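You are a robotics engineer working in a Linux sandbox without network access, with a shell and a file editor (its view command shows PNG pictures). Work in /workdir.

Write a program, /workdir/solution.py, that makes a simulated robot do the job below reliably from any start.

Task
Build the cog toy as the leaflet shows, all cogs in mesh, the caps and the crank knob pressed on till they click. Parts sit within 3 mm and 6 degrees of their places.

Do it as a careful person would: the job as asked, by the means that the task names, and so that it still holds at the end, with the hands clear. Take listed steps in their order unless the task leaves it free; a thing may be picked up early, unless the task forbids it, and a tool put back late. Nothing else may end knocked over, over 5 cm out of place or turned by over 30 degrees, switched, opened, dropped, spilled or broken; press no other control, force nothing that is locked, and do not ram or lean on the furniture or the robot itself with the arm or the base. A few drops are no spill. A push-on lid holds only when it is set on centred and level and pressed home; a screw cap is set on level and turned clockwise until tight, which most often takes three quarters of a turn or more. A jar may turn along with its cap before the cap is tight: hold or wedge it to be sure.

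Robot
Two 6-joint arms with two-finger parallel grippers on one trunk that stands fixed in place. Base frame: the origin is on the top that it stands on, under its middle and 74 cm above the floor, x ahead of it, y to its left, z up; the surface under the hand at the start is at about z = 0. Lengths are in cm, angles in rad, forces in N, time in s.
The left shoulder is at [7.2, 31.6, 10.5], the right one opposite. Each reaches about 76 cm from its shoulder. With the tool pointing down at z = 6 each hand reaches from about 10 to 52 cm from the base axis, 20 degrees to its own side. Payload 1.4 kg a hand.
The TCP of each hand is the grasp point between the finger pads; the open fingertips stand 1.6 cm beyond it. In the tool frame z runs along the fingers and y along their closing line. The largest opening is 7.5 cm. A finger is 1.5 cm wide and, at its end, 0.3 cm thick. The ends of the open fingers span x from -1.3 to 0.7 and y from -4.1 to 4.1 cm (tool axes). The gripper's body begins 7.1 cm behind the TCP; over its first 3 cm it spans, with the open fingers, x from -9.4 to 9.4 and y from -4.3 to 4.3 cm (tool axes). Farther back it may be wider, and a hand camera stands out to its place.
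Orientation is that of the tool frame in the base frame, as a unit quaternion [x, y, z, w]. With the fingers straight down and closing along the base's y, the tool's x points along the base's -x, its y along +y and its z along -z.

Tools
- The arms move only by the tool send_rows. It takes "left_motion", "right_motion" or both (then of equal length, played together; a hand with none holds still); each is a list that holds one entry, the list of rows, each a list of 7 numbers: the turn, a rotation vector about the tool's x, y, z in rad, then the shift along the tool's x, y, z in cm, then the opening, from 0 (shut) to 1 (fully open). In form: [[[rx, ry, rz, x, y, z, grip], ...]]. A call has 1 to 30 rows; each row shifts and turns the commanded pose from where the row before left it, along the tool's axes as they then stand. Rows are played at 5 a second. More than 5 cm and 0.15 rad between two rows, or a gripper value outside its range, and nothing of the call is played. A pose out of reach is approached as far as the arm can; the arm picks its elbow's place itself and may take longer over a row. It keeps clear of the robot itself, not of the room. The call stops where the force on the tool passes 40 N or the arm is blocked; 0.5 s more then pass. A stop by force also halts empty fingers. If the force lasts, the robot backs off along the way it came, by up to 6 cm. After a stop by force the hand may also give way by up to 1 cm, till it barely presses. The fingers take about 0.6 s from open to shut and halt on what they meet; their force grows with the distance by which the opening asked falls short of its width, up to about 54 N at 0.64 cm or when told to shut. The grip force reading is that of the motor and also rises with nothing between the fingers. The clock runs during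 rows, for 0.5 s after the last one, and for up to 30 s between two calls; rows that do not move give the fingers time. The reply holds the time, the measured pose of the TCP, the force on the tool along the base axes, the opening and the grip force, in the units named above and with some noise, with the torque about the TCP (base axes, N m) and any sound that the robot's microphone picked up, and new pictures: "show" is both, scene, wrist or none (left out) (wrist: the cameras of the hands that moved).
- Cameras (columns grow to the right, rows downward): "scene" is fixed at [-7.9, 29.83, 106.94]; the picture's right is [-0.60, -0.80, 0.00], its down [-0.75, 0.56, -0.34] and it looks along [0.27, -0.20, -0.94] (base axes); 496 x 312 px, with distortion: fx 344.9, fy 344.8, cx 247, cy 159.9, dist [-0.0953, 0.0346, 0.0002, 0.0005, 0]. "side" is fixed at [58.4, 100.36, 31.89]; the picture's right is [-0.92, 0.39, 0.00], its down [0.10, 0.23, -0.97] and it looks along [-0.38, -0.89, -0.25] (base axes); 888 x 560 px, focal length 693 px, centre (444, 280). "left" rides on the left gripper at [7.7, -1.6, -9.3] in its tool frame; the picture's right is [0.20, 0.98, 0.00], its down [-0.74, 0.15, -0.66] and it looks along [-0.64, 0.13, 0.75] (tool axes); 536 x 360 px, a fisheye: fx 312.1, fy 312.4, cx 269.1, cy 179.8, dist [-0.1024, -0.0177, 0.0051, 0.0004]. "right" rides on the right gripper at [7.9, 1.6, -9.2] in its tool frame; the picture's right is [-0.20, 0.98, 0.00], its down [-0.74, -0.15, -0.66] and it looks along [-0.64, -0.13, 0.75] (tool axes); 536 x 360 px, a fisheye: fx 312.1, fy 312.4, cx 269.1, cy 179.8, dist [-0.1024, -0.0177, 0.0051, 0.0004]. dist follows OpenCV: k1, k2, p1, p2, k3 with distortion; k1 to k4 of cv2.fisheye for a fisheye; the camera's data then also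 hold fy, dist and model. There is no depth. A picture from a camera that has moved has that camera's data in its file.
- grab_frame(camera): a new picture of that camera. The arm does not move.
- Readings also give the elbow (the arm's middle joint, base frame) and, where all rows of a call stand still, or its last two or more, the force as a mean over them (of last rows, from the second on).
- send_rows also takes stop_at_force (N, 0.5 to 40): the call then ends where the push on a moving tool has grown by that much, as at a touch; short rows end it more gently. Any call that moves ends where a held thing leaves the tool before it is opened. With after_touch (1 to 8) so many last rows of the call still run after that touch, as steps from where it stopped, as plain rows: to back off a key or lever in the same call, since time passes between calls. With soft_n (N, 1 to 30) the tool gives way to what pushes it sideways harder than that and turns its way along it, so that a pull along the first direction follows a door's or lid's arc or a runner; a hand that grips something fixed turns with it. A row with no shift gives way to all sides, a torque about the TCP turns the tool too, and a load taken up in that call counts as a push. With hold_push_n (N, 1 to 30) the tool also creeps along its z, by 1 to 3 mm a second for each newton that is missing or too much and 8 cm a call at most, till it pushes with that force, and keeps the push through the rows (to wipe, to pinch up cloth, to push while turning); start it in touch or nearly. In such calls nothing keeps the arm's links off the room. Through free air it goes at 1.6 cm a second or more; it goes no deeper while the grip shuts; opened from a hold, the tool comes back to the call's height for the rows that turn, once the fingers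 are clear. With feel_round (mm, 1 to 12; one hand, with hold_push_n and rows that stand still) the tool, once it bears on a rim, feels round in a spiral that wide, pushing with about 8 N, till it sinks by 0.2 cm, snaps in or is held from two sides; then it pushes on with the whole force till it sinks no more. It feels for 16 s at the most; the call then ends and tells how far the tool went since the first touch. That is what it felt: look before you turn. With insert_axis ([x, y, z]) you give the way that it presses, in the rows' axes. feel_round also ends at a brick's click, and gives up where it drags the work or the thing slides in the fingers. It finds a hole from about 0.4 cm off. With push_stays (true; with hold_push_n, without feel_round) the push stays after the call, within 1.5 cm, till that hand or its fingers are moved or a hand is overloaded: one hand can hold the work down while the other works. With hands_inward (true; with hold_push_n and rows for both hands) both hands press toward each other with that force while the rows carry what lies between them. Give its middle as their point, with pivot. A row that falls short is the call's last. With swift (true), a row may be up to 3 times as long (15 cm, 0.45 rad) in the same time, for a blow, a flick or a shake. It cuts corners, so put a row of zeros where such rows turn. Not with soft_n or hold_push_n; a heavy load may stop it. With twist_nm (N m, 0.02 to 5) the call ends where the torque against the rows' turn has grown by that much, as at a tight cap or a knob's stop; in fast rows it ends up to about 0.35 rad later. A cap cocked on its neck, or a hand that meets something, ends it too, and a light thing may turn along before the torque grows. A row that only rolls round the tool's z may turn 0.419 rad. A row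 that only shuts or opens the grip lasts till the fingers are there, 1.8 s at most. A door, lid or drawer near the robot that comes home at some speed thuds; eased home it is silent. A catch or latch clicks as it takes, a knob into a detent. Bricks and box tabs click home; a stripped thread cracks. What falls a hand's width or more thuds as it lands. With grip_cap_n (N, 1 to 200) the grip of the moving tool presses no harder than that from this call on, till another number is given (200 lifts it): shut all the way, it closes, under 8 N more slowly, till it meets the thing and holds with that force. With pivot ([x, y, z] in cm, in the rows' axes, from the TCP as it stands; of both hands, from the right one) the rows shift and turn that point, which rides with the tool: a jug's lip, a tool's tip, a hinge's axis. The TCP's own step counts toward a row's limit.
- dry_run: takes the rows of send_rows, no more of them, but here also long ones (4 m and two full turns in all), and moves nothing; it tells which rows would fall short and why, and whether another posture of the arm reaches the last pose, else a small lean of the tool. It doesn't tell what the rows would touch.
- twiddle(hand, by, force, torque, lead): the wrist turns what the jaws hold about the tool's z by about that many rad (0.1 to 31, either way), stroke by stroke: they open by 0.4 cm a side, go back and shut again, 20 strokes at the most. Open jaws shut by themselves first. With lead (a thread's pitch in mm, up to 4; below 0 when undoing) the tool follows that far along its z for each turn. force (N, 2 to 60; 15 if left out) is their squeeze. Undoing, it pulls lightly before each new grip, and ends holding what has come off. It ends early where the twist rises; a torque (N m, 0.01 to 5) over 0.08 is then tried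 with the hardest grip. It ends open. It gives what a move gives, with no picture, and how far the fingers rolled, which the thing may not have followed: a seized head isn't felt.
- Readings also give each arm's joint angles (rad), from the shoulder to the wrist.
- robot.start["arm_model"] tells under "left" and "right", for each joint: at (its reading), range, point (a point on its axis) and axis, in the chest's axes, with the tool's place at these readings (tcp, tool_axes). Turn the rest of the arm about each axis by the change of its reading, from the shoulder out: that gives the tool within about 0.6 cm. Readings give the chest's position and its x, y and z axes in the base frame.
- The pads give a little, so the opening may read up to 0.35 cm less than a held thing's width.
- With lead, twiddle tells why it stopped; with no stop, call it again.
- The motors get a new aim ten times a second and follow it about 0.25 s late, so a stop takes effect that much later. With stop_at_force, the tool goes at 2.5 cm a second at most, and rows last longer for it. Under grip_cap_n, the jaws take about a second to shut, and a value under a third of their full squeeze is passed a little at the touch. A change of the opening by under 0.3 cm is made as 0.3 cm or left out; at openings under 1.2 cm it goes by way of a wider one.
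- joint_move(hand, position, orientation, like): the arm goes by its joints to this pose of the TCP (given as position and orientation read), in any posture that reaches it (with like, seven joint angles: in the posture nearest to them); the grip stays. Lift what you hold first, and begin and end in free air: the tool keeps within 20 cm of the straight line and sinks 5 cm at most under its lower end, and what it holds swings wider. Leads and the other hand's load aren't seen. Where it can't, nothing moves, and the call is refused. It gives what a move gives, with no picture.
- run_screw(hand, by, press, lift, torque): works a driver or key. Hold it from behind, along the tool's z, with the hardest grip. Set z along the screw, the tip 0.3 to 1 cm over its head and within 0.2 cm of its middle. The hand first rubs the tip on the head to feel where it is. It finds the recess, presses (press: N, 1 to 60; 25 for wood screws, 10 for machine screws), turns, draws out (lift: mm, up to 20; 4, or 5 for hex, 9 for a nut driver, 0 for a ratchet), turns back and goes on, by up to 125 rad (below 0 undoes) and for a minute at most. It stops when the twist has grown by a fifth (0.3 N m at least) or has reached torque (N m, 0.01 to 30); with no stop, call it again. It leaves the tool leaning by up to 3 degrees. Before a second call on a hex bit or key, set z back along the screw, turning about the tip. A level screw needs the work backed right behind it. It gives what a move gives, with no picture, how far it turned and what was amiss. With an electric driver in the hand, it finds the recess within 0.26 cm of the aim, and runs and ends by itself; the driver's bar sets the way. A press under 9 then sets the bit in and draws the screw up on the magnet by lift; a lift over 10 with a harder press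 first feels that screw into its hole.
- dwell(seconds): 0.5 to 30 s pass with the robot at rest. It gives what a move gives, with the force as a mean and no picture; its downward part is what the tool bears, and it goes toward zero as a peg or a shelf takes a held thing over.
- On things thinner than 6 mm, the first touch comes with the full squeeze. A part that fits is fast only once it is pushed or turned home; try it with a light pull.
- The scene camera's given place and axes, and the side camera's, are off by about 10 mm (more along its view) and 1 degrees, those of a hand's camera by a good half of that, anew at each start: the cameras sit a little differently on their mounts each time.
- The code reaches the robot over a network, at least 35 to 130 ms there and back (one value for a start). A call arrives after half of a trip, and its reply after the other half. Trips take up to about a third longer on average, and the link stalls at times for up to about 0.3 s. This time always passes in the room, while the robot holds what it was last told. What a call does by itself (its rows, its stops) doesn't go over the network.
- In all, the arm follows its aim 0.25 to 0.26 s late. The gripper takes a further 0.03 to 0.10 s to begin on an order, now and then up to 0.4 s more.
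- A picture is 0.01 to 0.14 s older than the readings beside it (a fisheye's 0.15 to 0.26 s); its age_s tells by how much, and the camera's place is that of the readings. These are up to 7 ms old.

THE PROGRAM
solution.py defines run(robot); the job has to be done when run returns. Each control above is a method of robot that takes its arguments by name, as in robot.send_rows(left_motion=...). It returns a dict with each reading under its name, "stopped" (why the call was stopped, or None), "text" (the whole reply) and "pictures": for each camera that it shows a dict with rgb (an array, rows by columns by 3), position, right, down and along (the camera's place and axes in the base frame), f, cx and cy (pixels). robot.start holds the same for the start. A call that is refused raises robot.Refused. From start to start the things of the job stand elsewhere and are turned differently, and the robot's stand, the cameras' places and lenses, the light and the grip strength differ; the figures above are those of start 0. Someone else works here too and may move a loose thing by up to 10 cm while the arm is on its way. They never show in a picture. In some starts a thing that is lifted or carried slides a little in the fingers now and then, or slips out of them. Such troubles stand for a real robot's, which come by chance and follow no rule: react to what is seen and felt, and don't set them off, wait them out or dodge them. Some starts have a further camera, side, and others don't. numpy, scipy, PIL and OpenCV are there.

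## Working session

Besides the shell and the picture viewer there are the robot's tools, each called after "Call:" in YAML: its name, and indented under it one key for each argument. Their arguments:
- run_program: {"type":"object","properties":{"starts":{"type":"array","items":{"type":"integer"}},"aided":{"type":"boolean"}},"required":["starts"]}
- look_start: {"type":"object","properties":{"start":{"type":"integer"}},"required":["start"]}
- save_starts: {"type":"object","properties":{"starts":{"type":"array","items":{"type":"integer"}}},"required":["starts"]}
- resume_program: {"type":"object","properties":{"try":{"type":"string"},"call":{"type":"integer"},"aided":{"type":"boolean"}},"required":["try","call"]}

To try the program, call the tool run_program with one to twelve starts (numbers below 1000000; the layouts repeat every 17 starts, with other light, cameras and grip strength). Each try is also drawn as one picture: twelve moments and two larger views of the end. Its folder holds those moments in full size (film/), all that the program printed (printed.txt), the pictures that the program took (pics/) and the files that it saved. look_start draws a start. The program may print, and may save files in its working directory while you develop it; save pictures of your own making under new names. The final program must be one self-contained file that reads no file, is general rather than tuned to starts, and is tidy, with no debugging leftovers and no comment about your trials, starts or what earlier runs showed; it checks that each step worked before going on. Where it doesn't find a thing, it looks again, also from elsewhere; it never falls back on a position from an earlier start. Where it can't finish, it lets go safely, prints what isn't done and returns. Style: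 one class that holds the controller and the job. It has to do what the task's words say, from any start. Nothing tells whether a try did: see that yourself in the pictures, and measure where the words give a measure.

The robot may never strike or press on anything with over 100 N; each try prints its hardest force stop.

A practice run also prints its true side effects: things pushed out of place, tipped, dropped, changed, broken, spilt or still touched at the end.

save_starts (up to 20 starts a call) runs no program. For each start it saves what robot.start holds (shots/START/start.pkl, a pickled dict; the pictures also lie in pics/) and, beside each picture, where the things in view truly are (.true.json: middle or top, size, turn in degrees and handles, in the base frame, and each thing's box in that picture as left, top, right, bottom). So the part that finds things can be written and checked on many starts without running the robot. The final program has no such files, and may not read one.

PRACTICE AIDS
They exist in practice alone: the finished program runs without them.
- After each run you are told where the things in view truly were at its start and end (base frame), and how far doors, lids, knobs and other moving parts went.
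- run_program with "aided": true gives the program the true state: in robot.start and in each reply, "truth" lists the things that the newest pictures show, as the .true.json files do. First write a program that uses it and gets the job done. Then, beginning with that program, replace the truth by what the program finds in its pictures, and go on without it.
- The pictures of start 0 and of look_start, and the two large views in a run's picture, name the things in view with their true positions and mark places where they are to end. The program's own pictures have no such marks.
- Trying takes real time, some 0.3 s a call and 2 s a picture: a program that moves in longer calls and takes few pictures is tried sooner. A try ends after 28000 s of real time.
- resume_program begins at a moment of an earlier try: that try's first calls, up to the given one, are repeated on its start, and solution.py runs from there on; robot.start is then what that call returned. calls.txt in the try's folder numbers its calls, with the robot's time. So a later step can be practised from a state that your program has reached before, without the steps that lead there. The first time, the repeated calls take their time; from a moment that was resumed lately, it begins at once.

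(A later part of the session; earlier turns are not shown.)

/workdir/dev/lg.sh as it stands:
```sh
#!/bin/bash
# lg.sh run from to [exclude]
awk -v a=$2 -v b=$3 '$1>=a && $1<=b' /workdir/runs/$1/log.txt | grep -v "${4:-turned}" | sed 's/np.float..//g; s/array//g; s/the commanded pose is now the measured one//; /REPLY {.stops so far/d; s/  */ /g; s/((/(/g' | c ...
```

```bash
cd /workdir; cat src/b_ctrl.py
```

```text
class CogToy:
    """The controller of both arms and the job. A step that fails raises RuntimeError."""

    def __init__(self, robot):
        self.robot = robot
        self.hands = [self.new_hand(robot.start, name, index)
                      for index, name in enumerate(('left', 'right'))]
        self.stand = np.zeros(6)
        self.errors = np.array([ERROR_MEAN, ERROR_MEAN])
        self.sightings = []
        self.models = {**{kind: model(kind) for kind in KINDS}, 'board': board_model()}
        self.parts = []
        self.lost = []
        self.searches = 0
        self.jostled = False
        self.board = None
        self.leaflet = None
        self.table = None
        self.furniture = self.map_furniture()
        self.reply = None
        self.clicks = 0
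        self.take_readings(robot.start)

    # ------------------------------------------------------------ readings and calibration

    @staticmethod
    def new_hand(start, name, index):
        arm, side = start['arm_model'][name], 1 if name == 'right' else -1
        signs = np.array([side, 1, 1, 1, side, side])
        return Record(name=name, index=index, side=side, signs=signs,
                      foot=np.add(arm['point'][0], start['chest position']) * (1, 1, 0),
                      limits=np.sort((np.array(arm['range'])[JOINTS].T - JOINT_ZERO) * signs, 0),
                      angles=None, play=np.zeros(6), grip=1., chroma=None,
                      mount=None, tips=None, held=None, tried=[])

    def take_readings(self, reply):
        self.reply = reply
        heard = str(reply.get('heard'))
        # A pop is a thing that has come off; the click with which it goes back does not count.
        self.clicks += ('snap' in heard or 'click' in heard) - ('pop' in heard)
        for hand in self.hands:
            angles = (np.array(reply[hand.name + '_joint angles'])[JOINTS] - JOINT_ZERO) * hand.signs
            if hand.angles is not None:
                hand.play = (hand.play + (angles - hand.angles) / .003).clip(-1, 1)
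            turn = Rotation.from_quat(reply[hand.name + '_orientation']).as_rotvec()
            hand.angles, hand.reading = angles, pose(reply[hand.name + '_position'], turn)
            hand.opening = reply[hand.name + '_opening']
            if hand.held:
                hand.held.pose = self.tool(hand) @ hand.held.in_hand

    def bend(self, index, torques, play):
        """How far the joints truly stand from their readings."""
        errors = self.errors[index]
        return errors[..., 0, :] + errors[..., 2, :] * torques + errors[..., 3, :] * play

    def true_pose(self, hand, angles, play=0):
        angles = angles + self.bend(hand.index, gravity_torques(angles), play)
        return pose(self.stand[:3], self.stand[3:]) @ forward(hand.foot, angles)

    def tool(self, hand):
        """Where the hand truly is."""
        rest = inv(forward(hand.foot, hand.angles)) @ hand.reading
        return self.true_pose(hand, hand.angles, hand.play) @ rest

    def angles_for(self, hand, tool, play=0, rounds=2):
        """The joint readings at which the hand truly has this pose."""
        true = angles = inverse(hand.foot, inv(pose(self.stand[:3], self.stand[3:])) @ tool)
        for _ in range(rounds):
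            angles = true - self.bend(hand.index, gravity_torques(np.nan_to_num(angles)), play)
        return angles

    def camera_of(self, shot, change=np.zeros((3, 6))):
        """Where a hand camera truly was, if need be with stand, joints and mount changed."""
        stand, mount = self.stand + change[0], self.errors[shot.index, 1] + change[2]
        angles = shot.angles + self.bend(shot.index, shot.torques, shot.play) + change[1]
        return (pose(stand[:3], stand[3:]) @ forward(shot.foot, angles) @ shot.mount
                @ pose(mount[..., :3], mount[..., 3:]))

    def in_hand_pixels(self, hand, points, change=np.zeros(6)):
        mount = self.errors[hand.index, 1] + change
        return project(hand.lens, apply(inv(hand.mount @ pose(mount[:3], mount[3:])), points))

    def note(self, view, found, mark, frame):
        """Keeps a fit, which put a landmark at this pose, for the calibration."""
        covariance = found.covariance + view_noise(view, frame)
        self.sightings.append(Record(
            **vars(view.shot), seen=inv(view.camera) @ frame, offset=found.offset,
            whiten=np.linalg.cholesky(inv(covariance)).T, mark=mark))

    def calibrate(self, rounds, views):
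        """Adjusts the arms' errors and the landmarks to all sightings and to the fingertips,
        and then the places of these views."""
        marks = list({id(each.mark): each.mark for each in self.sightings}.values())
        spread = np.r_[STAND_SPREAD, ERROR_SPREAD.ravel(), ERROR_SPREAD.ravel(),
                       np.tile((20, 20, 1), len(marks))]
        for _ in range(rounds):
            normal, gradient = np.diag(spread ** -2.), np.zeros(len(spread))
            gradient[:54] = np.r_[self.stand, (self.errors - ERROR_MEAN).ravel()] / spread[:54] ** 2
            terms = [self.fingertip_terms(hand) for hand in self.hands if hand.tips is not None]
            for columns, rows, misfit in terms + self.sighting_terms(marks):
                normal[np.ix_(columns, columns)] += rows.T @ rows
                gradient[columns] += rows.T @ misfit
            step = -np.linalg.solve(normal, gradient)
            self.stand = self.stand + step[:6]
            self.errors = self.errors + step[6:54].reshape(2, 4, 6)
            for mark, (x, y, yaw) in zip(marks, step[54:].reshape(-1, 3)):
                mark.pose = moved(mark.pose, np.array([x, y, 0, 0, 0, yaw]))
        for view in views:
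            view.camera = self.camera_of(view.shot)

    def fingertip_terms(self, hand):
        tips = finger_corners(FULL_OPENING)[:, 0, 0] + np.outer((1, -1), (0, .06, 0))
        misfit = np.array([(self.in_hand_pixels(hand, tips, change) - hand.tips).ravel() / .7
                           for change in 1e-5 * np.eye(7)[:, 1:]])
        return 12 + 24 * hand.index + np.arange(6), (misfit[1:] - misfit[0]).T / 1e-5, misfit[0]

    def sighting_terms(self, marks):
        if not self.sightings:
            return []
        each = Record(**{key: np.array([getattr(one, key) for one in self.sightings])
                         for key in vars(self.sightings[0]) if key != 'mark'})
        places = np.array([one.mark.pose for one in self.sightings])
        gaps = np.stack([gap(places, self.camera_of(each, change.reshape(3, 6)) @ each.seen)
                         for change in 1e-5 * np.eye(19)[:, 1:]], -1)
        slopes = each.whiten @ (gaps[..., 1:] - gaps[..., :1]) / 1e-5
        misfit = (each.whiten @ (gaps[..., :1] - each.offset[..., None]))[..., 0]
        joints = slopes[..., 6:12]
        rows = np.concatenate([slopes, joints * each.torques[:, None], joints * each.play[:, None],
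                               each.whiten[..., [0, 1, 5]]], -1)
        size = (misfit ** 2).sum(1)
        trust = (1 + size / max(8, 3 * np.median(size))) ** -.5
        first = {id(mark): 54 + 3 * number for number, mark in enumerate(marks)}
        return [(np.r_[:6, 6 + 24 * one.index + np.arange(24), first[id(one.mark)] + np.arange(3)],
                 rows[i] * trust[i], misfit[i] * trust[i]) for i, one in enumerate(self.sightings)]

    # ------------------------------------------------------------ what is in the way

    def map_furniture(self):
        """A map of the heights of the robot's own stand, of the leaflet and of the wall. What
        lies beyond the table counts as a low step."""
        ground = np.zeros(MAP_SIZE, np.float32)
        if self.table is not None:
            stamp(ground, self.table, .6)
            ground = .6 - ground
        stamp(ground, circle(5.5), 6.8)
        stamp(ground, circle(4.2), 11.5)
        stamp(ground, np.vstack([circle(2.2), circle(2.2) - (18, 0)]), 60)
        for hand in self.hands:
            stamp(ground, circle(3.4) + hand.foot[:2], 14)
            stamp(ground, np.array([(-1, -1), (-1, 1), (1, 1), (1, -1)]) * (3.8, 10.4) + hand.foot[:2], .6)
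        if self.leaflet is not None:
            cells = np.dstack(np.indices(MAP_SIZE)[::-1]) * CELL + MAP_CORNER - self.leaflet[:2, 3]
            behind, along = np.moveaxis(cells @ self.leaflet[:2, :2], 2, 0)
            slope = ((behind + .8) / np.tan(LEAFLET.lean)).clip(0, 29)
            ground += slope * (np.abs(along) < LEAFLET.width / 2 + 1.5)
            ground += 10 * (behind - LEAFLET.wall).clip(0)
        return ground

    def heights(self, without=None, margin=.5):
        """A map of how high all things stand, each a little wider than it is. Of the part that
        is left out, only a crank pin stays."""
        ground = self.furniture.copy()
        bodies = [(body, part.pose) for part in self.loose_parts() for body in solids(self.models[part.kind])
                  if part is not without or body.at.any()]
        if self.board:
            rim = board_outline() + .3 * np.sign(board_outline())
            stamp(ground, apply(self.board.pose, np.c_[rim, 0 * rim[:, 0]]), BOARD.height)
            bodies += [(body, self.board.pose) for body in self.toy()[1:]]
        for body, frame in bodies:
            stamp(ground, apply(frame, drum(body, margin)), apply(frame, drum(body))[:, 2].max())
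        return ground

    def room(self, hand, angles, ground, opening, load=None):
        """The least height to spare under the hand, and under what it carries, at these readings."""
        points = hand_points(opening, hand.side)
        if load:
            spec = KINDS[load.kind]
            rims = np.array([(x * size, y * size, z) for x, y in circle(spec.radius, 12)
                             for size, z in ((1, 0), (1, spec.height), (.6, 0), (.2, 0))])
            points = np.vstack([points, np.c_[apply(load.in_hand, rims), np.zeros(len(rims))]])
        angles = angles + self.bend(hand.index, gravity_torques(angles), 0)
        stand = pose(self.stand[:3], self.stand[3:])
        frames = [stand @ frame for frame in joint_frames(hand.foot, angles)]
        spots = apply(frames[-1], points[:, :3]) - points[:, 3:] * UP
        spots = np.concatenate([spots, wrist_points(frames)], -2)
        return (spots[..., 2] - height_at(ground, spots)).min(-1)

    @staticmethod
    def leeway(hand, angles):
        """How far the tightest joint is from its limit."""
        return np.nan_to_num(np.minimum(angles - hand.limits[0], hand.limits[1] - angles).min(-1),
                             nan=-1)

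    # ------------------------------------------------------------ moving

    @staticmethod
    def rows(hand, readings, still=0):
        """The rows that take a hand through these poses, as its readings would tell them."""
        poses = np.concatenate([hand.reading[None], np.reshape(readings, (-1, 4, 4))])
        steps = gap(inv(poses[:-1]) @ poses[1:], np.eye(4))
        steps = np.vstack([np.roll(steps, 3, 1), np.zeros((still, 6))])
        return [[*map(float, step), float(hand.grip)] for step in steps]

    def reaches(self, hand, path):
        """Asks the robot whether it would follow these joint angles."""
        rows = self.rows(hand, forward(hand.foot, path[::-(len(path) // 30 + 1)][::-1]))
        reply = self.robot.dry_run(**{hand.name + '_motion': [rows]})
        if 'short' in reply['text']:  #dbg
            self.log('  dry', len(rows), reply['text'])  #dbg
        return f'{hand.name} hand would fall short' not in reply

    def play_rows(self, hand, readings=(), still=0, **options):
        """Takes the hand through these poses, and tells why it stopped short, if it did."""
        rows = self.rows(hand, readings, still)
        batches = np.array_split(np.arange(len(rows)), -(-len(rows) // 30))
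        for batch in batches:
            show = options.get('show', 'none') if batch is batches[-1] else 'none'
            self.take_readings(self.robot.send_rows(
                **{hand.name + '_motion': [[rows[i] for i in batch]], **options, 'show': show}))
            self.log_reply(hand)  #dbg
            stopped = self.reply['stopped'] or next((key for key in self.reply if 'reach' in key), None)
            if hand.held and stopped:
                self.take_readings(self.robot.dwell(seconds=.8))
                self.log_reply(hand)  #dbg
            if hand.held and hand.opening < .6 * hand.held.width:
                part, hand.held = hand.held, None
                self.forget(part)
                self.set_grip(hand, part.width + 1.1)
                raise RuntimeError(f'the {part.kind} slipped out of the fingers')
            if stopped:
                return stopped
        return None

    def joint_path(self, hand, stops):
        """Joint angles from where the hand is through these stops, a row apart."""
        path = [hand.angles]
        for stop in stops:
            poses = forward(hand.foot, np.linspace(path[-1], stop, 9))
            steps = gap(poses[1:], poses[:-1])
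            rows = 8 * max(norm(steps[:, :3], axis=1).max() / 4, norm(steps[:, 3:], axis=1).max() / .13)
            path += list(np.linspace(path[-1], stop, int(rows) + 2)[1:])
        return np.array(path[1:])

    def stance(self, hand, bearing, reach=20., height=14., tilt=5., roll=0.):
        """A pose told from the arm's foot; bearing and roll in degrees toward the other arm."""
        return (pose(hand.foot) @ about('z', hand.side * bearing * DEG) @ pose((reach, 0, height))
                @ about('y', -tilt * DEG) @ about('z', hand.side * roll * DEG) @ about('y', np.pi))

    def overhead(self, hand, angles, height):
        """Joint angles above these, high enough to cross the table."""
        tool = self.true_pose(hand, angles)
        rise = max(0., height - tool[2, 3])
        outward = np.array([np.cos(angles[0]), np.sin(angles[0]), 0])
        steps = np.array([(*(-pull * outward[:2]), rise, *(lean * np.cross(outward, UP)))
                          for pull in (0, 2, -2, 4, -4, 7, -7) for lean in np.arange(0, 41, 5) * DEG])
        options = self.angles_for(hand, moved(tool, steps))
        fine = self.leeway(hand, options) > 3 * DEG
        if not fine.any():
            return angles
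        return options[fine][body_room(hand, options[fine], hand.opening).clip(None, 2).argmax()]

    def travel(self, hand, goal, tucked=False, below=0., **options):
        """Goes to a pose by the shortest of a few ways that keeps clear of all things, if the
        hand can then go on so far below it."""
        there, lowest = self.angles_for(hand, raised(goal, np.array([0, -below])))
        if self.leeway(hand, there) < 0:
            raise RuntimeError('a pose is out of reach')
        if not hand.held and abs(hand.grip * FULL_OPENING - hand.opening) > .5:
            self.play_rows(hand, still=1)
        folded = self.angles_for(hand, self.stance(hand, 0))
        ways = [] if tucked else [[there]]
        for height in (TRANSIT, TRANSIT + 3):
            up, down = (self.overhead(hand, angles, height) for angles in (hand.angles, there))
            tucks = [np.r_[angles[0], folded[1:5], angles[5]] for angles in (up, down)]
            ways += [[up, there], [down, there], [up, down, there],
                     [up, np.r_[down[0], up[1:]], down, there], [up, np.r_[up[0], down[1:]], down, there],
                     [up, tucks[0], there], [up, *tucks, down, there]][5 * tucked:]
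        ground, ends = self.heights().clip(2), np.array([hand.angles, there])
        enough = min(1.2, *self.room(hand, ends, ground, hand.opening, hand.held) - .15)
        best = Record(spare=min(enough, 0) - .4, path=None)
        for way in ways:
            path = self.joint_path(hand, way)
            between = np.linspace([hand.angles, *path[:-1]], path, 4)[1:]
            spare = self.room(hand, between, ground, hand.opening, hand.held).min()
            if spare > best.spare + .1 and self.reaches(hand, np.vstack([path, lowest])):
                best = Record(spare=spare, path=path)
            if best.spare >= enough:
                break
        self.log('travel', hand.name, goal[:3, 3], 'way', len(way), 'rows', best.path is not None and len(best.path), round(best.spare, 2), round(enough, 2))  #dbg
        if best.path is None:
            raise RuntimeError('there is no clear way')
        stopped = self.play_rows(hand, forward(hand.foot, best.path), **options)
        if stopped:
            raise RuntimeError(stopped)

    def glide(self, hand, goal, stride=1., **options):
        """Goes to a pose along a straight line."""
        here = self.tool(hand)
        step = gap(goal, here)
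        count = int(max(norm(step[:3]) / stride, norm(step[3:]) / .1)) + 1
        poses = moved(here, np.outer(np.arange(1, count + 1) / count, step))
        angles = self.angles_for(hand, poses, hand.play)
        if self.leeway(hand, angles).min() < -8 * DEG:
            raise RuntimeError('a pose is out of reach')
        angles = angles.clip(hand.limits[0] + .01, hand.limits[1] - .01)
        stopped = self.play_rows(hand, forward(hand.foot, angles), **{'still': 1, **options})
        miss = gap(self.tool(hand), goal)  #dbg
        self.log('  glide', step[:3], 'miss', miss[:3], miss[3:] / DEG, 'F', self.reply[hand.name + '_force'])  #dbg
        if stopped:
            raise RuntimeError(stopped)

    def close_in(self, hand, goal, heights, within):
        """Comes down to a pose by these heights, working off what friction leaves it aside."""
        for height in heights:
            self.glide(hand, raised(goal, height))
        for _ in range(3):
            miss = gap(self.tool(hand), goal)
            if norm(miss[:2]) < within:
                break
            self.glide(hand, raised(goal, min(miss[2], heights[-1])))

    def sink(self, hand, depth):
        """Lowers the hand gently and tells how far it fell short; then it barely presses."""
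        goal = raised(self.tool(hand), -depth)
        self.glide(hand, goal, .3, still=2)
        short = self.tool(hand)[2, 3] - goal[2, 3]
        if short > .55:
            self.glide(hand, raised(self.tool(hand), short - .35))
        return short

    def feel(self, hand):
        """Feels for the hole in a spiral, pushing lightly straight down."""
        down = [float(each) for each in -self.tool(hand)[2, :3]]
        self.play_rows(hand, still=5, hold_push_n=6, feel_round=5, insert_axis=down)

    def press(self, hand):
        """Pushes down ever harder till there is a click, and eases off."""
        clicks, wound = self.clicks, 0.
        while self.clicks == clicks and wound < 9 and self.reply[hand.name + '_force'][2] < 28:
            goal = raised(self.tool(hand), -1.2 if wound else -2.2)
            self.glide(hand, goal, .4, still=2)
            wound += max(self.tool(hand)[2, 3] - goal[2, 3], .1)
        self.glide(hand, raised(self.tool(hand), max(wound - .35, 0)))

    def set_grip(self, hand, opening):
        hand.grip = float(np.clip(opening / FULL_OPENING, 0, 1))
        self.play_rows(hand, still=1)

    def park(self, hand):
        """Folds an arm away from the other one, as far as the wall allows."""
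        goals = np.array([self.stance(hand, bearing, 17, tilt=10) for bearing in (-45, -20, 5)])
        goal = goals[(self.room(hand, self.angles_for(hand, goals), self.furniture, FULL_OPENING) > 0).argmax()]
        if norm(gap(goal, self.tool(hand))[:3]) > 4:
            self.travel(hand, goal)

    def log(self, *words):  #dbg
        print(self.robot.calls, *words, file=LOG, flush=True)  #dbg

    def log_reply(self, hand):  #dbg
        extra = {k: v for k, v in self.reply.items() if not k.startswith(('left_', 'right_', 'chest', 'right joints', 'left joints', 'stopped in')) and k not in ('text', 'pictures', 'time', 'truth') and v}  #dbg
        if extra:  #dbg
            self.log('  REPLY', extra, 'opening', hand.opening)  #dbg
```

```bash
cd /workdir; ls runs | tail -20; dev/lg.sh 038_start3006 290 365 'turned' 220
```

```text
035_start7
036_start1
036_start11
036_start15
036_start3
036_start6
036_start9
037_start11
038_start3001
038_start3002
038_start3003
038_start3004
038_start3005
038_start3006
038_start3007
038_start3008
038_start3009
038_start3010
038_start3011
038_start3012
290 glide [-0.27 -0.06 -0.73] miss [-0.21 -0.19 -0.03] [-0.46 0.23 0.33] F [0.5, -0.2, 0.3]
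290 held 0.87 0 17 [-0.08 -0.15 0. -0. 0. 0. ]
290 board 0.78 958 [ 0.03 0.03 0.02 0. 0. -0. ] [0.01 0.01 0.02]
291 glide [ 0.11 0.3 -0.35] miss [0.06 0.03 0.03] [ 0.12 -0.34 0.22] F [-2.0, -0.4, 0.4]
292 glide [-0.06 -0.03 -0.33] miss [ 0.03 -0.03 0.03] [ 0.08 -0.21 0.19] F [-0.4, 0.8, 1.3]
293 glide [ 0. 0. -1.53] miss [-0.01 0. 0.47] [-0.06 0.23 0.04] F [0.2, 0.0, 3.9]
294 REPLY {'heard': 'snap'} opening 2.0
294 glide [ 0. 0. -2.2] miss [-0.08 -0.01 1.96] [ 0.45 -0.73 -0.04] F [0.5, 2.0, 18.8]
295 glide [0. 0. 1.61] miss [ 0.02 -0.01 -1.53] [ 0.03 -0.11 0. ] F [-1.1, -0.4, 5.7]
297 glide [0. 0. 3.5] miss [ 0.09 0.11 -1.38] [-0.77 1.45 -0. ] F [0.9, 1.5, -0.1]
298 glide [-0.09 -0.11 1.38] miss [0.1 0.02 0.02] [ 0.18 -0.2 0.03] F [1.1, 1.1, 0.1]
298 == cap 3 free ([ 5.9 , 14.45, 0. ]), 'upright', (2.0)) right board open 3.7 lean 0.0 tilts 10 10
302 travel right [ 5.62 14.46 5.58] way 2 rows 23 1.38 1.2
303 hover (1.0), 38, ([ 0.09, 0.28, -0.01, 0. , -0. , -0. ]), ([0.03, 0.02, 0.09])) [ 0. -1.08]
304 REPLY {'right hand out of reach, approached as far as the arm can': "row 3 (row 3: the arm would meet the robot's body; short by 0.7 cm and 0.0 rad)"} opening 3.66
304 glide [-0.08 0.46 -3.02] miss [ 0.02 -0.03 1.65] [ 0.43 0.01 -0.11] F [0.2, -0.1, 0.1]
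304 TROUBLE right hand out of reach, approached as far as the arm can
304 == cap 3 free ([ 5.95, 14.72, -0.01]), 'upright', (2.6)) right board open 3.7 lean 0.0 tilts 18 18
309 travel right [ 6.38 14.71 5.59] way 5 rows False -0.4 0.73
309 TROUBLE there is no clear way
309 == cap 3 free ([ 5.95, 14.72, -0.01]), 'upright', (2.0)) left [13.5 7.5 0. ] open 3.7 lean 0.0 tilts 0 0
310 dry 16 right hand would fall short: row 1, 2, 3 (row 1: the arm would meet the other arm; short by 0.9 cm and 0.035 rad; another posture of the arm reaches the last pose)
311 dry 17 right hand would fall short: row 2, 3, 4, 5, 6 (row 2: the arm would meet the other arm; short by 3.5 cm and 0.122 rad; another posture of the arm reaches the last pose)
312 dry 16 right hand would fall short: row 1, 2 (row 1: the arm would meet the other arm; short by 4.3 cm and 0.14 rad; another posture of the arm reaches the last pose)
313 dry 18 right hand would fall short: row 1 (row 1: the arm would meet the robot's body; short by 1.1 cm and 0.035 rad; another posture of the arm reaches the last pose)
314 dry 17 right hand would fall short: row 1, 2, 3, 4, 5, 6, 7, 8 (row 1: the arm would meet the other arm; short by 1.9 cm and 0.052 rad; another posture of the arm reaches the last pose)
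315 dry 16 right hand would fall short: row 1, 2 (row 1: the arm would meet the other arm; short by 4.4 cm and 0.14 rad; another posture of the arm reaches the last pose)
316 dry 18 right hand would fall short: row 2, 3, 4, 5, 6, 7, 8, 9 (row 2: the arm would meet the other arm; short by 5.6 cm and 0.14 rad; another posture of the arm reaches the last pose)
317 dry 23 right hand would fall short: row 2, 3, 4, 5, 6, 7, 8, 9, 10 (row 2: the arm would meet the other arm; short by 5.6 cm and 0.14 rad; another posture of the arm reaches the last pose)
317 travel right [ 18.01 -42. 14. ] way 5 rows False -0.4 0.73
317 TROUBLE there is no clear way
317 == cap 3 free ([ 5.95, 14.72, -0.01]), 'upright', (2.6)) left [13.5 7.5 0. ] open 3.7 lean 0.0 tilts 0 0
318 dry 16 right hand would fall short: row 1, 2, 3 (row 1: the arm would meet the other arm; short by 0.9 cm and 0.035 rad; another posture of the arm reaches the last pose)
319 dry 17 right hand would fall short: row 2, 3, 4, 5, 6 (row 2: the arm would meet the other arm; short by 3.5 cm and 0.122 rad; another posture of the arm reaches the last pose)
320 dry 16 right hand would fall short: row 1, 2 (row 1: the arm would meet the other arm; short by 4.3 cm and 0.14 rad; another posture of the arm reaches the last pose)
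321 dry 18 right hand would fall short: row 1 (row 1: the arm would meet the robot's body; short by 1.1 cm and 0.035 rad; another posture of the arm reaches the last pose)
322 dry 17 right hand would fall short: row 1, 2, 3, 4, 5, 6, 7, 8 (row 1: the arm would meet the other arm; short by 1.9 cm and 0.052 rad; another posture of the arm reaches the last pose)
323 dry 16 right hand would fall short: row 1, 2 (row 1: the arm would meet the other arm; short by 4.4 cm and 0.14 rad; another posture of the arm reaches the last pose)
324 dry 18 right hand would fall short: row 2, 3, 4, 5, 6, 7, 8, 9 (row 2: the arm would meet the other arm; short by 5.6 cm and 0.14 rad; another posture of the arm reaches the last pose)
325 dry 23 right hand would fall short: row 2, 3, 4, 5, 6, 7, 8, 9, 10 (row 2: the arm would meet the other arm; short by 5.6 cm and 0.14 rad; another posture of the arm reaches the last pose)
325 travel right [ 18.01 -42. 14. ] way 5 rows False -0.4 0.73
325 TROUBLE there is no clear way
325 == cap 3 free ([ 5.95, 14.72, -0.01]), 'upright', (3.3)) left [13.5 7.5 0. ] open 3.7 lean -0.0 tilts 10 10
326 dry 16 right hand would fall short: row 1, 2, 3 (row 1: the arm would meet the other arm; short by 0.9 cm and 0.035 rad; another posture of the arm reaches the last pose)
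327 dry 17 right hand would fall short: row 2, 3, 4, 5, 6 (row 2: the arm would meet the other arm; short by 3.5 cm and 0.122 rad; another posture of the arm reaches the last pose)
328 dry 16 right hand would fall short: row 1, 2 (row 1: the arm would meet the other arm; short by 4.3 cm and 0.14 rad; another posture of the arm reaches the last pose)
329 dry 18 right hand would fall short: row 1 (row 1: the arm would meet the robot's body; short by 1.1 cm and 0.035 rad; another posture of the arm reaches the last pose)
330 dry 17 right hand would fall short: row 1, 2, 3, 4, 5, 6, 7, 8 (row 1: the arm would meet the other arm; short by 1.9 cm and 0.052 rad; another posture of the arm reaches the last pose)
331 dry 16 right hand would fall short: row 1, 2 (row 1: the arm would meet the other arm; short by 4.4 cm and 0.14 rad; another posture of the arm reaches the last pose)
332 dry 18 right hand would fall short: row 2, 3, 4, 5, 6, 7, 8, 9 (row 2: the arm would meet the other arm; short by 5.6 cm and 0.14 rad; another posture of the arm reaches the last pose)
333 dry 23 right hand would fall short: row 2, 3, 4, 5, 6, 7, 8, 9, 10 (row 2: the arm would meet the other arm; short by 5.6 cm and 0.14 rad; another posture of the arm reaches the last pose)
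333 travel right [ 18.01 -42. 14. ] way 5 rows False -0.4 0.73
333 TROUBLE there is no clear way
333 == cap 3 free ([ 5.95, 14.72, -0.01]), 'upright', (3.4)) right board open 3.7 lean 0.0 tilts 10 10
334 dry 18 right hand would fall short: row 2, 3, 4, 5, 6, 7, 8, 9, 10, 11, 12, 13, 14, 15, 16, 17, 18 (row 2: the arm would meet the other arm; short by 3.5 cm and 0.087 rad; another posture of the arm reaches the last 
335 dry 19 right hand would fall short: row 2, 3, 4, 5, 6, 7, 8, 9, 10, 11, 12, 13, 14, 15, 16, 17, 18, 19 (row 2: the arm would meet the other arm; short by 5.6 cm and 0.14 rad; another posture of the arm reaches the la
335 travel right [ 6.18 14.57 5.57] way 5 rows False -0.4 0.73
335 TROUBLE there is no clear way
335 == cap 3 free ([ 5.95, 14.72, -0.01]), 'upright', (3.8)) left [13.5 7.5 0. ] open 3.7 lean 0.0 tilts 0 0
336 dry 16 right hand would fall short: row 1, 2, 3 (row 1: the arm would meet the other arm; short by 0.9 cm and 0.035 rad; another posture of the arm reaches the last pose)
337 dry 17 right hand would fall short: row 2, 3, 4, 5, 6 (row 2: the arm would meet the other arm; short by 3.5 cm and 0.122 rad; another posture of the arm reaches the last pose)
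338 dry 16 right hand would fall short: row 1, 2 (row 1: the arm would meet the other arm; short by 4.3 cm and 0.14 rad; another posture of the arm reaches the last pose)
339 dry 18 right hand would fall short: row 1 (row 1: the arm would meet the robot's body; short by 1.1 cm and 0.035 rad; another posture of the arm reaches the last pose)
340 dry 17 right hand would fall short: row 1, 2, 3, 4, 5, 6, 7, 8 (row 1: the arm would meet the other arm; short by 1.9 cm and 0.052 rad; another posture of the arm reaches the last pose)
341 dry 16 right hand would fall short: row 1, 2 (row 1: the arm would meet the other arm; short by 4.4 cm and 0.14 rad; another posture of the arm reaches the last pose)
342 dry 18 right hand would fall short: row 2, 3, 4, 5, 6, 7, 8, 9 (row 2: the arm would meet the other arm; short by 5.6 cm and 0.14 rad; another posture of the arm reaches the last pose)
343 dry 23 right hand would fall short: row 2, 3, 4, 5, 6, 7, 8, 9, 10 (row 2: the arm would meet the other arm; short by 5.6 cm and 0.14 rad; another posture of the arm reaches the last pose)
343 travel right [ 18.01 -42. 14. ] way 5 rows False -0.4 0.73
343 TROUBLE there is no clear way
343 == cap 3 free ([ 5.95, 14.72, -0.01]), 'upright', (4.5)) left [13.5 7.5 0. ] open 3.7 lean -0.0 tilts 10 10
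344 dry 16 right hand would fall short: row 1, 2, 3 (row 1: the arm would meet the other arm; short by 0.9 cm and 0.035 rad; another posture of the arm reaches the last pose)
345 dry 17 right hand would fall short: row 2, 3, 4, 5, 6 (row 2: the arm would meet the other arm; short by 3.5 cm and 0.122 rad; another posture of the arm reaches the last pose)
346 dry 16 right hand would fall short: row 1, 2 (row 1: the arm would meet the other arm; short by 4.3 cm and 0.14 rad; another posture of the arm reaches the last pose)
347 dry 18 right hand would fall short: row 1 (row 1: the arm would meet the robot's body; short by 1.1 cm and 0.035 rad; another posture of the arm reaches the last pose)
348 dry 17 right hand would fall short: row 1, 2, 3, 4, 5, 6, 7, 8 (row 1: the arm would meet the other arm; short by 1.9 cm and 0.052 rad; another posture of the arm reaches the last pose)
349 dry 16 right hand would fall short: row 1, 2 (row 1: the arm would meet the other arm; short by 4.4 cm and 0.14 rad; another posture of the arm reaches the last pose)
350 dry 18 right hand would fall short: row 2, 3, 4, 5, 6, 7, 8, 9 (row 2: the arm would meet the other arm; short by 5.6 cm and 0.14 rad; another posture of the arm reaches the last pose)
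351 dry 23 right hand would fall short: row 2, 3, 4, 5, 6, 7, 8, 9, 10 (row 2: the arm would meet the other arm; short by 5.6 cm and 0.14 rad; another posture of the arm reaches the last pose)
351 travel right [ 18.01 -42. 14. ] way 5 rows False -0.4 0.73
351 TROUBLE there is no clear way
351 == cap 3 free ([ 5.95, 14.72, -0.01]), 'upright', (4.7)) right board open 3.7 lean -0.0 tilts 10 10
352 travel right [ 5.67 14.65 5.57] way 1 rows 3 1.0 0.73
353 hover (1.0), 38, ([-0.15, 0.05, -0.02, -0. , 0. , -0. ]), ([0.04, 0.01, 0.08])) [ 0. -1.7]
354 glide [-0.17 0.16 -2.01] miss [-0.02 0.02 0.16] [0.27 0.05 0.31] F [0.7, -2.5, 0.0]
355 glide [ 0.02 -0.02 -0.96] miss [0. 0. 0.16] [0.03 0.12 0.17] F [1.1, -0.4, 0.1]
356 gripped 1.96
357 glide [0. 0. 3.5] miss [-0.01 -0.08 -0.48] [-0.51 -0.04 -0.03] F [0.0, 0.7, -0.6]
357 == cap 3 held ([ 5.77, 14.7 , 2.98]), 'upright', (0.5)) right board open 2.0 lean 0.01 tilts 10 10
358 dry 25 right hand would fall short: row 2, 3, 4, 5, 6, 7, 8, 9, 10, 11, 12, 13, 14, 15, 16, 17, 18, 19, 20, 21, 22, 23, 24 (row 2: the arm would meet the other arm; short by 0.3 cm and 0.0 rad; another posture of the
359 dry 26 right hand would fall short: row 2, 3, 4, 5, 6, 7, 8, 9, 10, 11, 12, 13, 14, 15, 16, 17, 18, 19, 20, 21, 22, 23, 24 (row 2: the arm would meet the other arm; short by 0.3 cm and 0.0 rad; another posture of the
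360 dry 16 right hand would fall short: row 1, 2, 3, 4, 5, 6, 7, 8, 9, 10, 11, 12 (row 1: the arm would meet the other arm; short by 0.3 cm and 0.0 rad; another posture of the arm reaches the last pose)
361 dry 26 right hand would fall short: row 2, 3, 4, 5, 6, 7, 8, 9, 10, 11, 12, 13, 14, 15, 16, 17, 18, 19, 20, 21, 22, 23, 24, 25 (row 2: the arm would meet the other arm; short by 1.3 cm and 0.017 rad; another posture 
362 travel right [ 23.7 -21.58 9.95] way 2 rows 24 1.21 0.82
364 glide [ 0.13 -0.1 -0.95] miss [ 0.03 0.07 -0.03] [0.05 0.39 0.01] F [0.4, 0.1, 0.6]
364 held 0.99 0 19 [-0.12 -0.13 -0.04 0. 0. 0. ]
364 board 0.82 887 [-0.09 -0.07 -0.01 -0. 0. -0. ] [0.01 0.01 0.02]
365 glide [-0.27 -0.08 -0.38] miss [-0.06 -0.05 -0.17] [-0.16 0.7 -0.31] F [0.6, -0.1, 1.0]
```

```bash
cd /workdir; sed -n 245,375p src/c_2job.py
```

```text
        If it must, it leans and takes the part at the end that stands out."""
        ground, foot = self.heights(part, .2), lowest_of(part.kind, part.pose)
        middle, axis, way = middle_of(part.kind, part.pose), part.pose[:3, 2], self.way_out(part)
        outward = axis * (axis @ unit(way)) if posture(part.pose) == 'lying' else unit(way)
        yaw, tilt, lean, out = (each.ravel() for each in np.meshgrid(
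            np.arange(24) * np.pi / 12, TILTS, (-.4, 0, .4), (0, .4, .8, 1.1)))
        tops = middle + (middle[2] - foot) * UP - .3 * unit(way) + np.outer(out, outward)
        tools = (pose(tops) @ about('z', yaw) @ about('x', lean) @ about('y', np.pi - tilt)
                 @ pose((0, 0, -FINGER[0, 0, 2])))
        costs = np.array([sum(self.effort(hand, raised(each, .3), HOVER, ground, 0)
                              for each in (tools, pose(way) @ tools)) for hand in self.hands])
        costs += 4 * (tilt ** 2 + lean ** 2 + out)
        which, best = np.unravel_index(costs.argmin(), costs.shape)
        return Record(cost=costs.min(), hand=self.hands[which], take=inv(part.pose) @ tools[best], way=way)

    # ------------------------------------------------------------ handling

    def measure_loose(self, view, part):
        """Measures a part from close by; tells whether it is about where it was thought to be. The
        knob may hardly show on the board; there it is left to the fingers to tell."""
        before = part.pose
        found = self.fit_part(view, part.kind, before, part.odd, .4)
        self.log('  hover', found and (round(found.support, 2), found.count, gap(found.pose, before), np.sqrt(np.diag(found.spread))[:3]), part.votes[:2])  #dbg
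        if not found or found.support < .6:
            if part.kind == 'knob' and lowest_of('knob', before) > 1:
                return True
            self.forget(part)
            self.register([view], part.kind)
            raise RuntimeError(f'the {part.kind} was not where it had been')
        if norm(gap(found.pose, before)[:2]) > .8:
            part.mark = None
        self.take_sighting(view, part, found)
        seen = inv(view.camera) @ part.pose
        self.calibrate(1, [view])
        part.pose = view.camera @ seen
        return norm(gap(part.pose, before) * (1, 1, 1, 6, 6, 6)) < 1.5

    def pick(self, part, plan):
        """Takes a part, unless the look from above it calls for another plan."""
        hand, lift = plan.hand, self.lift_for(part, self.heights(without=part))
        self.park(self.hands[1 - hand.index])
        hand.grip = plan.opening / FULL_OPENING
        self.travel(hand, raised(part.pose @ plan.take, lift), below=lift, still=3, show='wrist')
        if not self.measure_loose(self.look(hand), part):
            return
        self.close_in(hand, part.pose @ plan.take, (.9, .1), .2)
        self.set_grip(hand, 0)
        self.log('  gripped', hand.opening)  #dbg
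        if not -.5 < hand.opening - plan.width < .35:
            self.set_grip(hand, plan.opening)
            self.forget(part)
            raise RuntimeError(f'the fingers missed the {part.kind}')
        part.in_hand = part.gripped = clamped(part.kind, inv(self.tool(hand)) @ part.pose)
        hand.held, part.taken, part.width, part.mark = part, posture(part.pose), plan.width, None
        if self.covered(part):
            self.glide(hand, pose(.6 * self.way_out(part) + .2 * UP) @ self.tool(hand), .4)
        start = self.tool(hand)
        self.glide(hand, raised(start, lift))
        if self.tool(hand)[2, 3] < start[2, 3] + lift - 1.5 and self.reply[hand.name + '_force'][2] < -4:
            self.glide(hand, start)
            part.pose = start @ part.in_hand
            self.let_go(hand, lift)
            raise RuntimeError(f'the {part.kind} is stuck')

    def rake(self, part):
        """Draws a part that can not be taken out of its corner, with the fingers shut."""
        plan = self.plan_raking(part)
        self.log('== rake', middle_of(part.kind, part.pose), plan.cost, plan.way, slant(part.pose @ plan.take) / DEG)  #dbg
        if not np.isfinite(plan.cost):
            self.forget(part)
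            raise RuntimeError(f'no hand can take the {part.kind}')
        hand, tool, middle = plan.hand, part.pose @ plan.take, middle_of(part.kind, part.pose)
        hand.tried.append(tool)
        hand.grip = .3
        self.park(self.hands[1 - hand.index])
        self.travel(hand, raised(tool, HOVER), below=HOVER, still=3, show='wrist')
        if self.measure_loose(self.look(hand), part):
            tool = pose(middle_of(part.kind, part.pose) - middle) @ tool
            self.forget(part)
            self.set_grip(hand, 0)
            self.close_in(hand, tool, (.5,), .2)
            self.glide(hand, raised(tool, -.6), .3)
            self.glide(hand, pose(plan.way) @ self.tool(hand), .3)
            self.let_go(hand, HOVER)

    def measure_held(self, view, part):
        """Measures how a part sits in the fingers. That it has slid or turned there is believed
        only if this fits clearly better."""
        spec, tool = KINDS[part.kind], self.tool(view.hand)
        axes, centre = np.kron(np.eye(2), tool[:3, :3]), pose(spec.height / 2 * UP)
        steady = np.array([.15, .07, .1, .012, .015 + .05 * part.odd, .05 * bool(spec.teeth)])
        slid = [moved(part.pose @ centre, axes @ (x, 0, z, 0, turn, 0)) @ inv(centre)
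                for x, z in ((0, 0), (.35, 0), (-.35, 0), (0, .35), (0, .7), (0, -.35))
                for turn in (0, .25, -.25, .5, -.5)]
        starts = [(tool @ part.gripped, 0, ()), (part.pose, 0, ()), (part.pose, 0, (6, 3)),
                  (part.pose, 3, (20, 12, 6, 3))] + [(frame, 1, ()) for frame in slid]
        best, region = Record(score=.45, pose=part.pose), shows(view, spec.colour)
        for frame, slack, coarse in starts:
            spread = steady + np.array([.1, 0, .1, 0, .05, 0]) * slack
            found = fit(view, self.models[part.kind], frame, axes * spread ** 2 @ axes.T, coarse,
                        (4, 2.5, 1.5, 1.2), region)
            if found:
                change = gap(found.pose @ centre, tool @ part.gripped @ centre) * (1, 1, 1, 2, 2, 1)
                found.score = found.support - (.08 + 3 / found.count) * bool(slack) - .06 * norm(change)
                found.slack = slack  #dbg
                best = found if found.score > best.score else best
        self.log('  held', round(best.score, 2), getattr(best, 'slack', None), getattr(best, 'count', 0), gap(best.pose, part.pose) @ axes)  #dbg
        part.pose, part.in_hand = best.pose, inv(tool) @ best.pose
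        return best  #dbg

    def let_go(self, hand, rise, **options):
        """Opens the fingers and goes straight up, once more if the arm was still wound up."""
        hand.held = None
        self.set_grip(hand, hand.opening + 1.1)
        goal = raised(self.tool(hand), rise)
        try:
            self.glide(hand, goal, **options)
            if goal[2, 3] - self.tool(hand)[2, 3] > .7:
                self.glide(hand, goal, **options)
        except RuntimeError:
            self.back_off()

    def put_down(self, part, plan):
        """Sets a held part on the table, if the picture shows the spot still free."""
        hand = plan.hand
        self.travel(hand, raised(plan.goal, HOVER) @ plan.take, below=HOVER, still=3, show='wrist')
        view = self.look(hand)
        self.measure_held(view, part)
        self.register([view])
        ground, goal = self.heights(), plan.goal @ inv(part.in_hand)
        if not np.isfinite(self.effort(hand, goal[None], HOVER, ground, hand.opening + 1, part)[0]):
```

```bash
cd /workdir; dev/lg.sh 038_start3011 105 122 'turned' 200; echo; dev/lg.sh 038_start3008 100 120 'turned' 200; echo; grep -n "TROUBLE" runs/038_start3007/log.txt; cat src/m_resume.py; cat dev/resume.json
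```

```text
110 travel right [ 13.56 -26.72 5.22] way 4 rows 15 1.62 1.2
111 hover (0.83), 81, ([-0.18, 0.07, 0.12, -0. , -0. , -0. ]), ([0.03, 0.03, 0.07])) [ 0. -1.7]
112 glide [-0.25 0.06 -2.51] miss [-0.01 -0.09 0.08] [ 0.03 -0.26 -0.36] F [-0.9, -0.1, 0.1]
113 REPLY {'right hand out of reach, approached as far as the arm can': "row 1 (row 1: the arm would meet the robot's body; short by 0.6 cm and 0.0 rad)"} opening 7.45
113 glide [ 0.01 0.09 -0.88] miss [-0.05 -0.06 0.53] [ 0.02 -0.38 -0.02] F [0.3, -1.2, -0.3]
113 TROUBLE right hand out of reach, approached as far as the arm can
114 glide [0. 0. 2.] miss [-0.12 0.04 -0.16] [-0.06 0.49 0.1 ] F [-0.8, -0.1, -1.1]
114 == short spacer 4 free ([ 12.63, -28.82, 0.11]), 'upright', (11.5)) right board open 7.5 lean 0.0 tilts 0 0

101 travel left [47.34 48.45 5.32] way 1 rows 9 1.62 1.2
102 hover (0.6), 80, ([-0.06, -0.03, 0.16, 0. , -0. , 0. ]), ([0.05, 0.04, 0.08])) [ 0. -1.7]
102 new short spacer [47.02 48.2 1.2 ] upright
102 seen [47.02 48.2 1.2 ] upright True 0.77 0.62
102 TROUBLE the short spacer was not where it had been
102 == short spacer 4 free ([47.05, 48.2 , 0.75]), 'upright', (1.1)) left board open 3.6 lean -0.05 tilts 12 10
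103 travel left [46.88 48.1 6.06] way 1 rows 5 1.96 1.2
104 hover (0.89), 80, ([ 0.12, -0.14, -0.01, 0.02, 0.06, -0. ]), ([0.04, 0.09, 0.12])) [ 0. -1.7]
105 glide [-0.06 0.23 -2.23] miss [-0.09 0.38 0.33] [ 0.01 -0.52 0.71] F [-0.5, 0.1, -0.9]
106 glide [ 0.09 -0.38 -1.13] miss [0.03 0.07 0.36] [ 0.07 -0.34 0.33] F [0.3, -0.2, -0.5]
107 gripped 0.0
108 TROUBLE the fingers missed the short spacer
108 == search short spacer
110 travel left [40.21 44.33 12.25] way 1 rows 5 -0.05 -0.95
112 travel left [40.21 44.33 12.25] way 1 rows 1 8.3 1.2
114 travel left [40.21 44.33 12.25] way 1 rows 1 8.46 1.2
115 follow [0. 0. 0.]
115 seat [0. 0. 0.] [0. 0. 0.]
115 new short spacer [47.98 48.39 0.53] upright
115 seen [47.98 48.39 0.53] upright False 0.77 0.77
115 seen [48.07 48.41 0.49] upright False 0.82 0.82
115 seen [48.01 48.37 0.52] upright False 0.86 0.86
115 == short spacer 4 free ([48.01, 48.37, 0.07]), 'upright', (1.6)) left board open 3.6 lean 0.0 tilts 10 10
117 travel left [47.89 48.4 5.38] way 1 rows 7 1.68 1.2
118 hover (0.63), 80, ([-0.06, 0.02, 0.13, -0. , -0. , 0. ]), ([0.06, 0.01, 0.08])) [ 0. -1.7]
119 glide [ 0.22 0.06 -2.73] miss [ 0.19 -0.04 0.35] [ 0.13 -0.2 -0.01] F [-0.2, 0.3, 0.3]
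120 glide [-0.19 0.04 -1.15] miss [ 0.12 -0.08 0.06] [ 0.15 -0.31 -0.31] F [-0.5, 0.4, 3.1]

167:153 TROUBLE the yellow cog was not where it had been
482:397 TROUBLE the knob did not click


def run(robot):
    import json, glob
    run, call, steps = json.load(open('/workdir/dev/resume.json'))
    folder = glob.glob(f'/workdir/runs/{run}')[0]
    first = _pickle.load(open(folder + '/replies.pkl', 'rb'))[2]
    recorder = Recorder(robot)
    recorder.start = {**first, **robot.start}
    job = CogToy(recorder)
    restore(job, f'{folder}/state_{call}.pkl')
    job.take_readings(robot.start)
    del STEPS[len(job.fitted_parts()) + steps:]
    CogToy.get_bearings = lambda self: None
    job.run()
    LOG.flush()
    print('; '.join(line.strip().replace('TROUBLE ', '')[:60] for line in open('log.txt') if 'TROUBLE' in line)[:500])
["036_start11", 383, 2]
```

```bash
cd /workdir; grep -n "def body_room" -A32 src/a_base.py; grep -n "def wrist_points" -A16 src/a_base.py; grep -n "def hand_points" -A22 src/a_base.py; grep -h TROUBLE runs/0{26,27,28,30,38}_*/log.txt | cut -d' ' -f3- | sort | uniq -c | sort -rn
```

```text
223:def body_room(hand, angles, opening):
224-    """About how much nearer the robot would let the hand come to its body or its other arm."""
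225-    frames, finger = joint_frames(hand.foot, angles), FINGER_BALLS + (0, opening / 2, 0, 0)
226-    own = np.vstack([finger, finger * (1, -1, 1, 1), HAND_BALLS * (1, hand.side, 1, 1)])
227-    centres = np.concatenate([apply(frames[-1], own[:, :3]), apply(frames[3], WRIST_BALLS[:, :3])], -2)
228-    gaps = [(norm(centres[..., None, :] - apply(frame, balls[:, :3])[..., None, :, :], axis=-1)
229-             - balls[:, 3]).min(-1) for frame, balls in zip([np.eye(4), *frames], BODY_BALLS)]
230-    gaps.append(norm(centres[..., :2] - hand.foot[:2] * (1, -1), axis=-1) - PARKED_RADIUS)
231-    return (np.min(gaps, 0) - np.r_[own[:, 3], WRIST_BALLS[:, 3]]).min(-1)
232-
233-
234-def finger_corners(opening):
235-    """Both fingers' corners, as (finger, level, corner, xyz)."""
236-    one = FINGER + (0, opening / 2, 0)
237-    return np.array([one, one * (1, -1, 1)])
238-
239-
240-def hand_points(opening, side):
241-    """Points on the hand in the tool frame, each with the room to be kept below it."""
242-    corners = finger_corners(opening)
243-    flank = np.linspace(corners[:, :, 1], corners[:, :, 2], 4, axis=2)
244-    corners = np.concatenate([corners[:, :, [0, 3]], flank], 2)
245-    edges = np.linspace(corners[:, :-1], corners[:, 1:], 4, endpoint=False).reshape(-1, 3)
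246-    camera = [(x, side * y, z) for x, z in ((9.4, -8), (6.5, -7.6), (9.4, -10.5)) for y in (.2, 3)]
247-    body = [(x, y, z) for x, z in ((-9.4, -9), (0, -7.3)) for y in (-4.2, 0, 4.2)]
248-    points = np.vstack([edges, corners[:, -1].reshape(-1, 3), camera, body])
249-    return np.c_[points, (.2 * (1.6 - points[:, 2])).clip(0, .6)]
250-
251-
252-def wrist_points(frames):
253-    """Points on the wrist's motor, which stands out behind the roll axis, and on its sides."""
254-    profile = [(-8.5, z) for z in np.linspace(3.5, 11, 6)] + [(x, 11) for x in (-7, -5.5, -4)]
255-    motor = [(x, y, z) for x, z in profile for y in np.linspace(-3, 3, 5)]
252:def wrist_points(frames):
253-    """Points on the wrist's motor, which stands out behind the roll axis, and on its sides."""
254-    profile = [(-8.5, z) for z in np.linspace(3.5, 11, 6)] + [(x, 11) for x in (-7, -5.5, -4)]
255-    motor = [(x, y, z) for x, z in profile for y in np.linspace(-3, 3, 5)]
256-    return apply(frames[3], np.array(motor + [(-4, 0, 0), (0, -4.5, 7), (0, 4.5, 7)]))
257-
258-
259-# ---------------------------------------------------------------- models of the things
260-
261-def circle(radius, sides=32):
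262-    angle = np.arange(sides) * 2 * np.pi / sides
263-    return radius * np.c_[np.cos(angle), np.sin(angle)] / np.cos(np.pi / sides) ** .5
264-
265-
266-def toothed(teeth):
267-    flank = np.array([(teeth / 4 + out, -half) for out, half in TOOTH])
268-    flank[0, 0] = np.sqrt(flank[0, 0] ** 2 - flank[0, 1] ** 2)
240:def hand_points(opening, side):
241-    """Points on the hand in the tool frame, each with the room to be kept below it."""
242-    corners = finger_corners(opening)
243-    flank = np.linspace(corners[:, :, 1], corners[:, :, 2], 4, axis=2)
244-    corners = np.concatenate([corners[:, :, [0, 3]], flank], 2)
245-    edges = np.linspace(corners[:, :-1], corners[:, 1:], 4, endpoint=False).reshape(-1, 3)
246-    camera = [(x, side * y, z) for x, z in ((9.4, -8), (6.5, -7.6), (9.4, -10.5)) for y in (.2, 3)]
247-    body = [(x, y, z) for x, z in ((-9.4, -9), (0, -7.3)) for y in (-4.2, 0, 4.2)]
248-    points = np.vstack([edges, corners[:, -1].reshape(-1, 3), camera, body])
249-    return np.c_[points, (.2 * (1.6 - points[:, 2])).clip(0, .6)]
250-
251-
252-def wrist_points(frames):
253-    """Points on the wrist's motor, which stands out behind the roll axis, and on its sides."""
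254-    profile = [(-8.5, z) for z in np.linspace(3.5, 11, 6)] + [(x, 11) for x in (-7, -5.5, -4)]
255-    motor = [(x, y, z) for x, z in profile for y in np.linspace(-3, 3, 5)]
256-    return apply(frames[3], np.array(motor + [(-4, 0, 0), (0, -4.5, 7), (0, 4.5, 7)]))
257-
258-
259-# ---------------------------------------------------------------- models of the things
260-
261-def circle(radius, sides=32):
262-    angle = np.arange(sides) * 2 * np.pi / sides
     45 there is no clear way
      8 the cap slipped out of the fingers
      6 right hand out of reach, approached as far as the arm can
      5 the short spacer can not be put on as it is held
      5 the knob slipped out of the fingers
      4 the short spacer was not where it had been
      3 the knob was not where it had been
      2 the fingers missed the short spacer
      2 left hand out of reach, approached as far as the arm can
      1 there is no room to put the knob down
      1 the yellow cog was not where it had been
      1 the yellow cog slipped out of the fingers
      1 the short spacer slipped out of the fingers
      1 the red cog slipped out of the fingers
      1 the knob did not click
      1 the green cog was not where it had been
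      1 the green cog slipped out of the fingers
      1 the board was not where it had been
      1 no hand can take the knob
```

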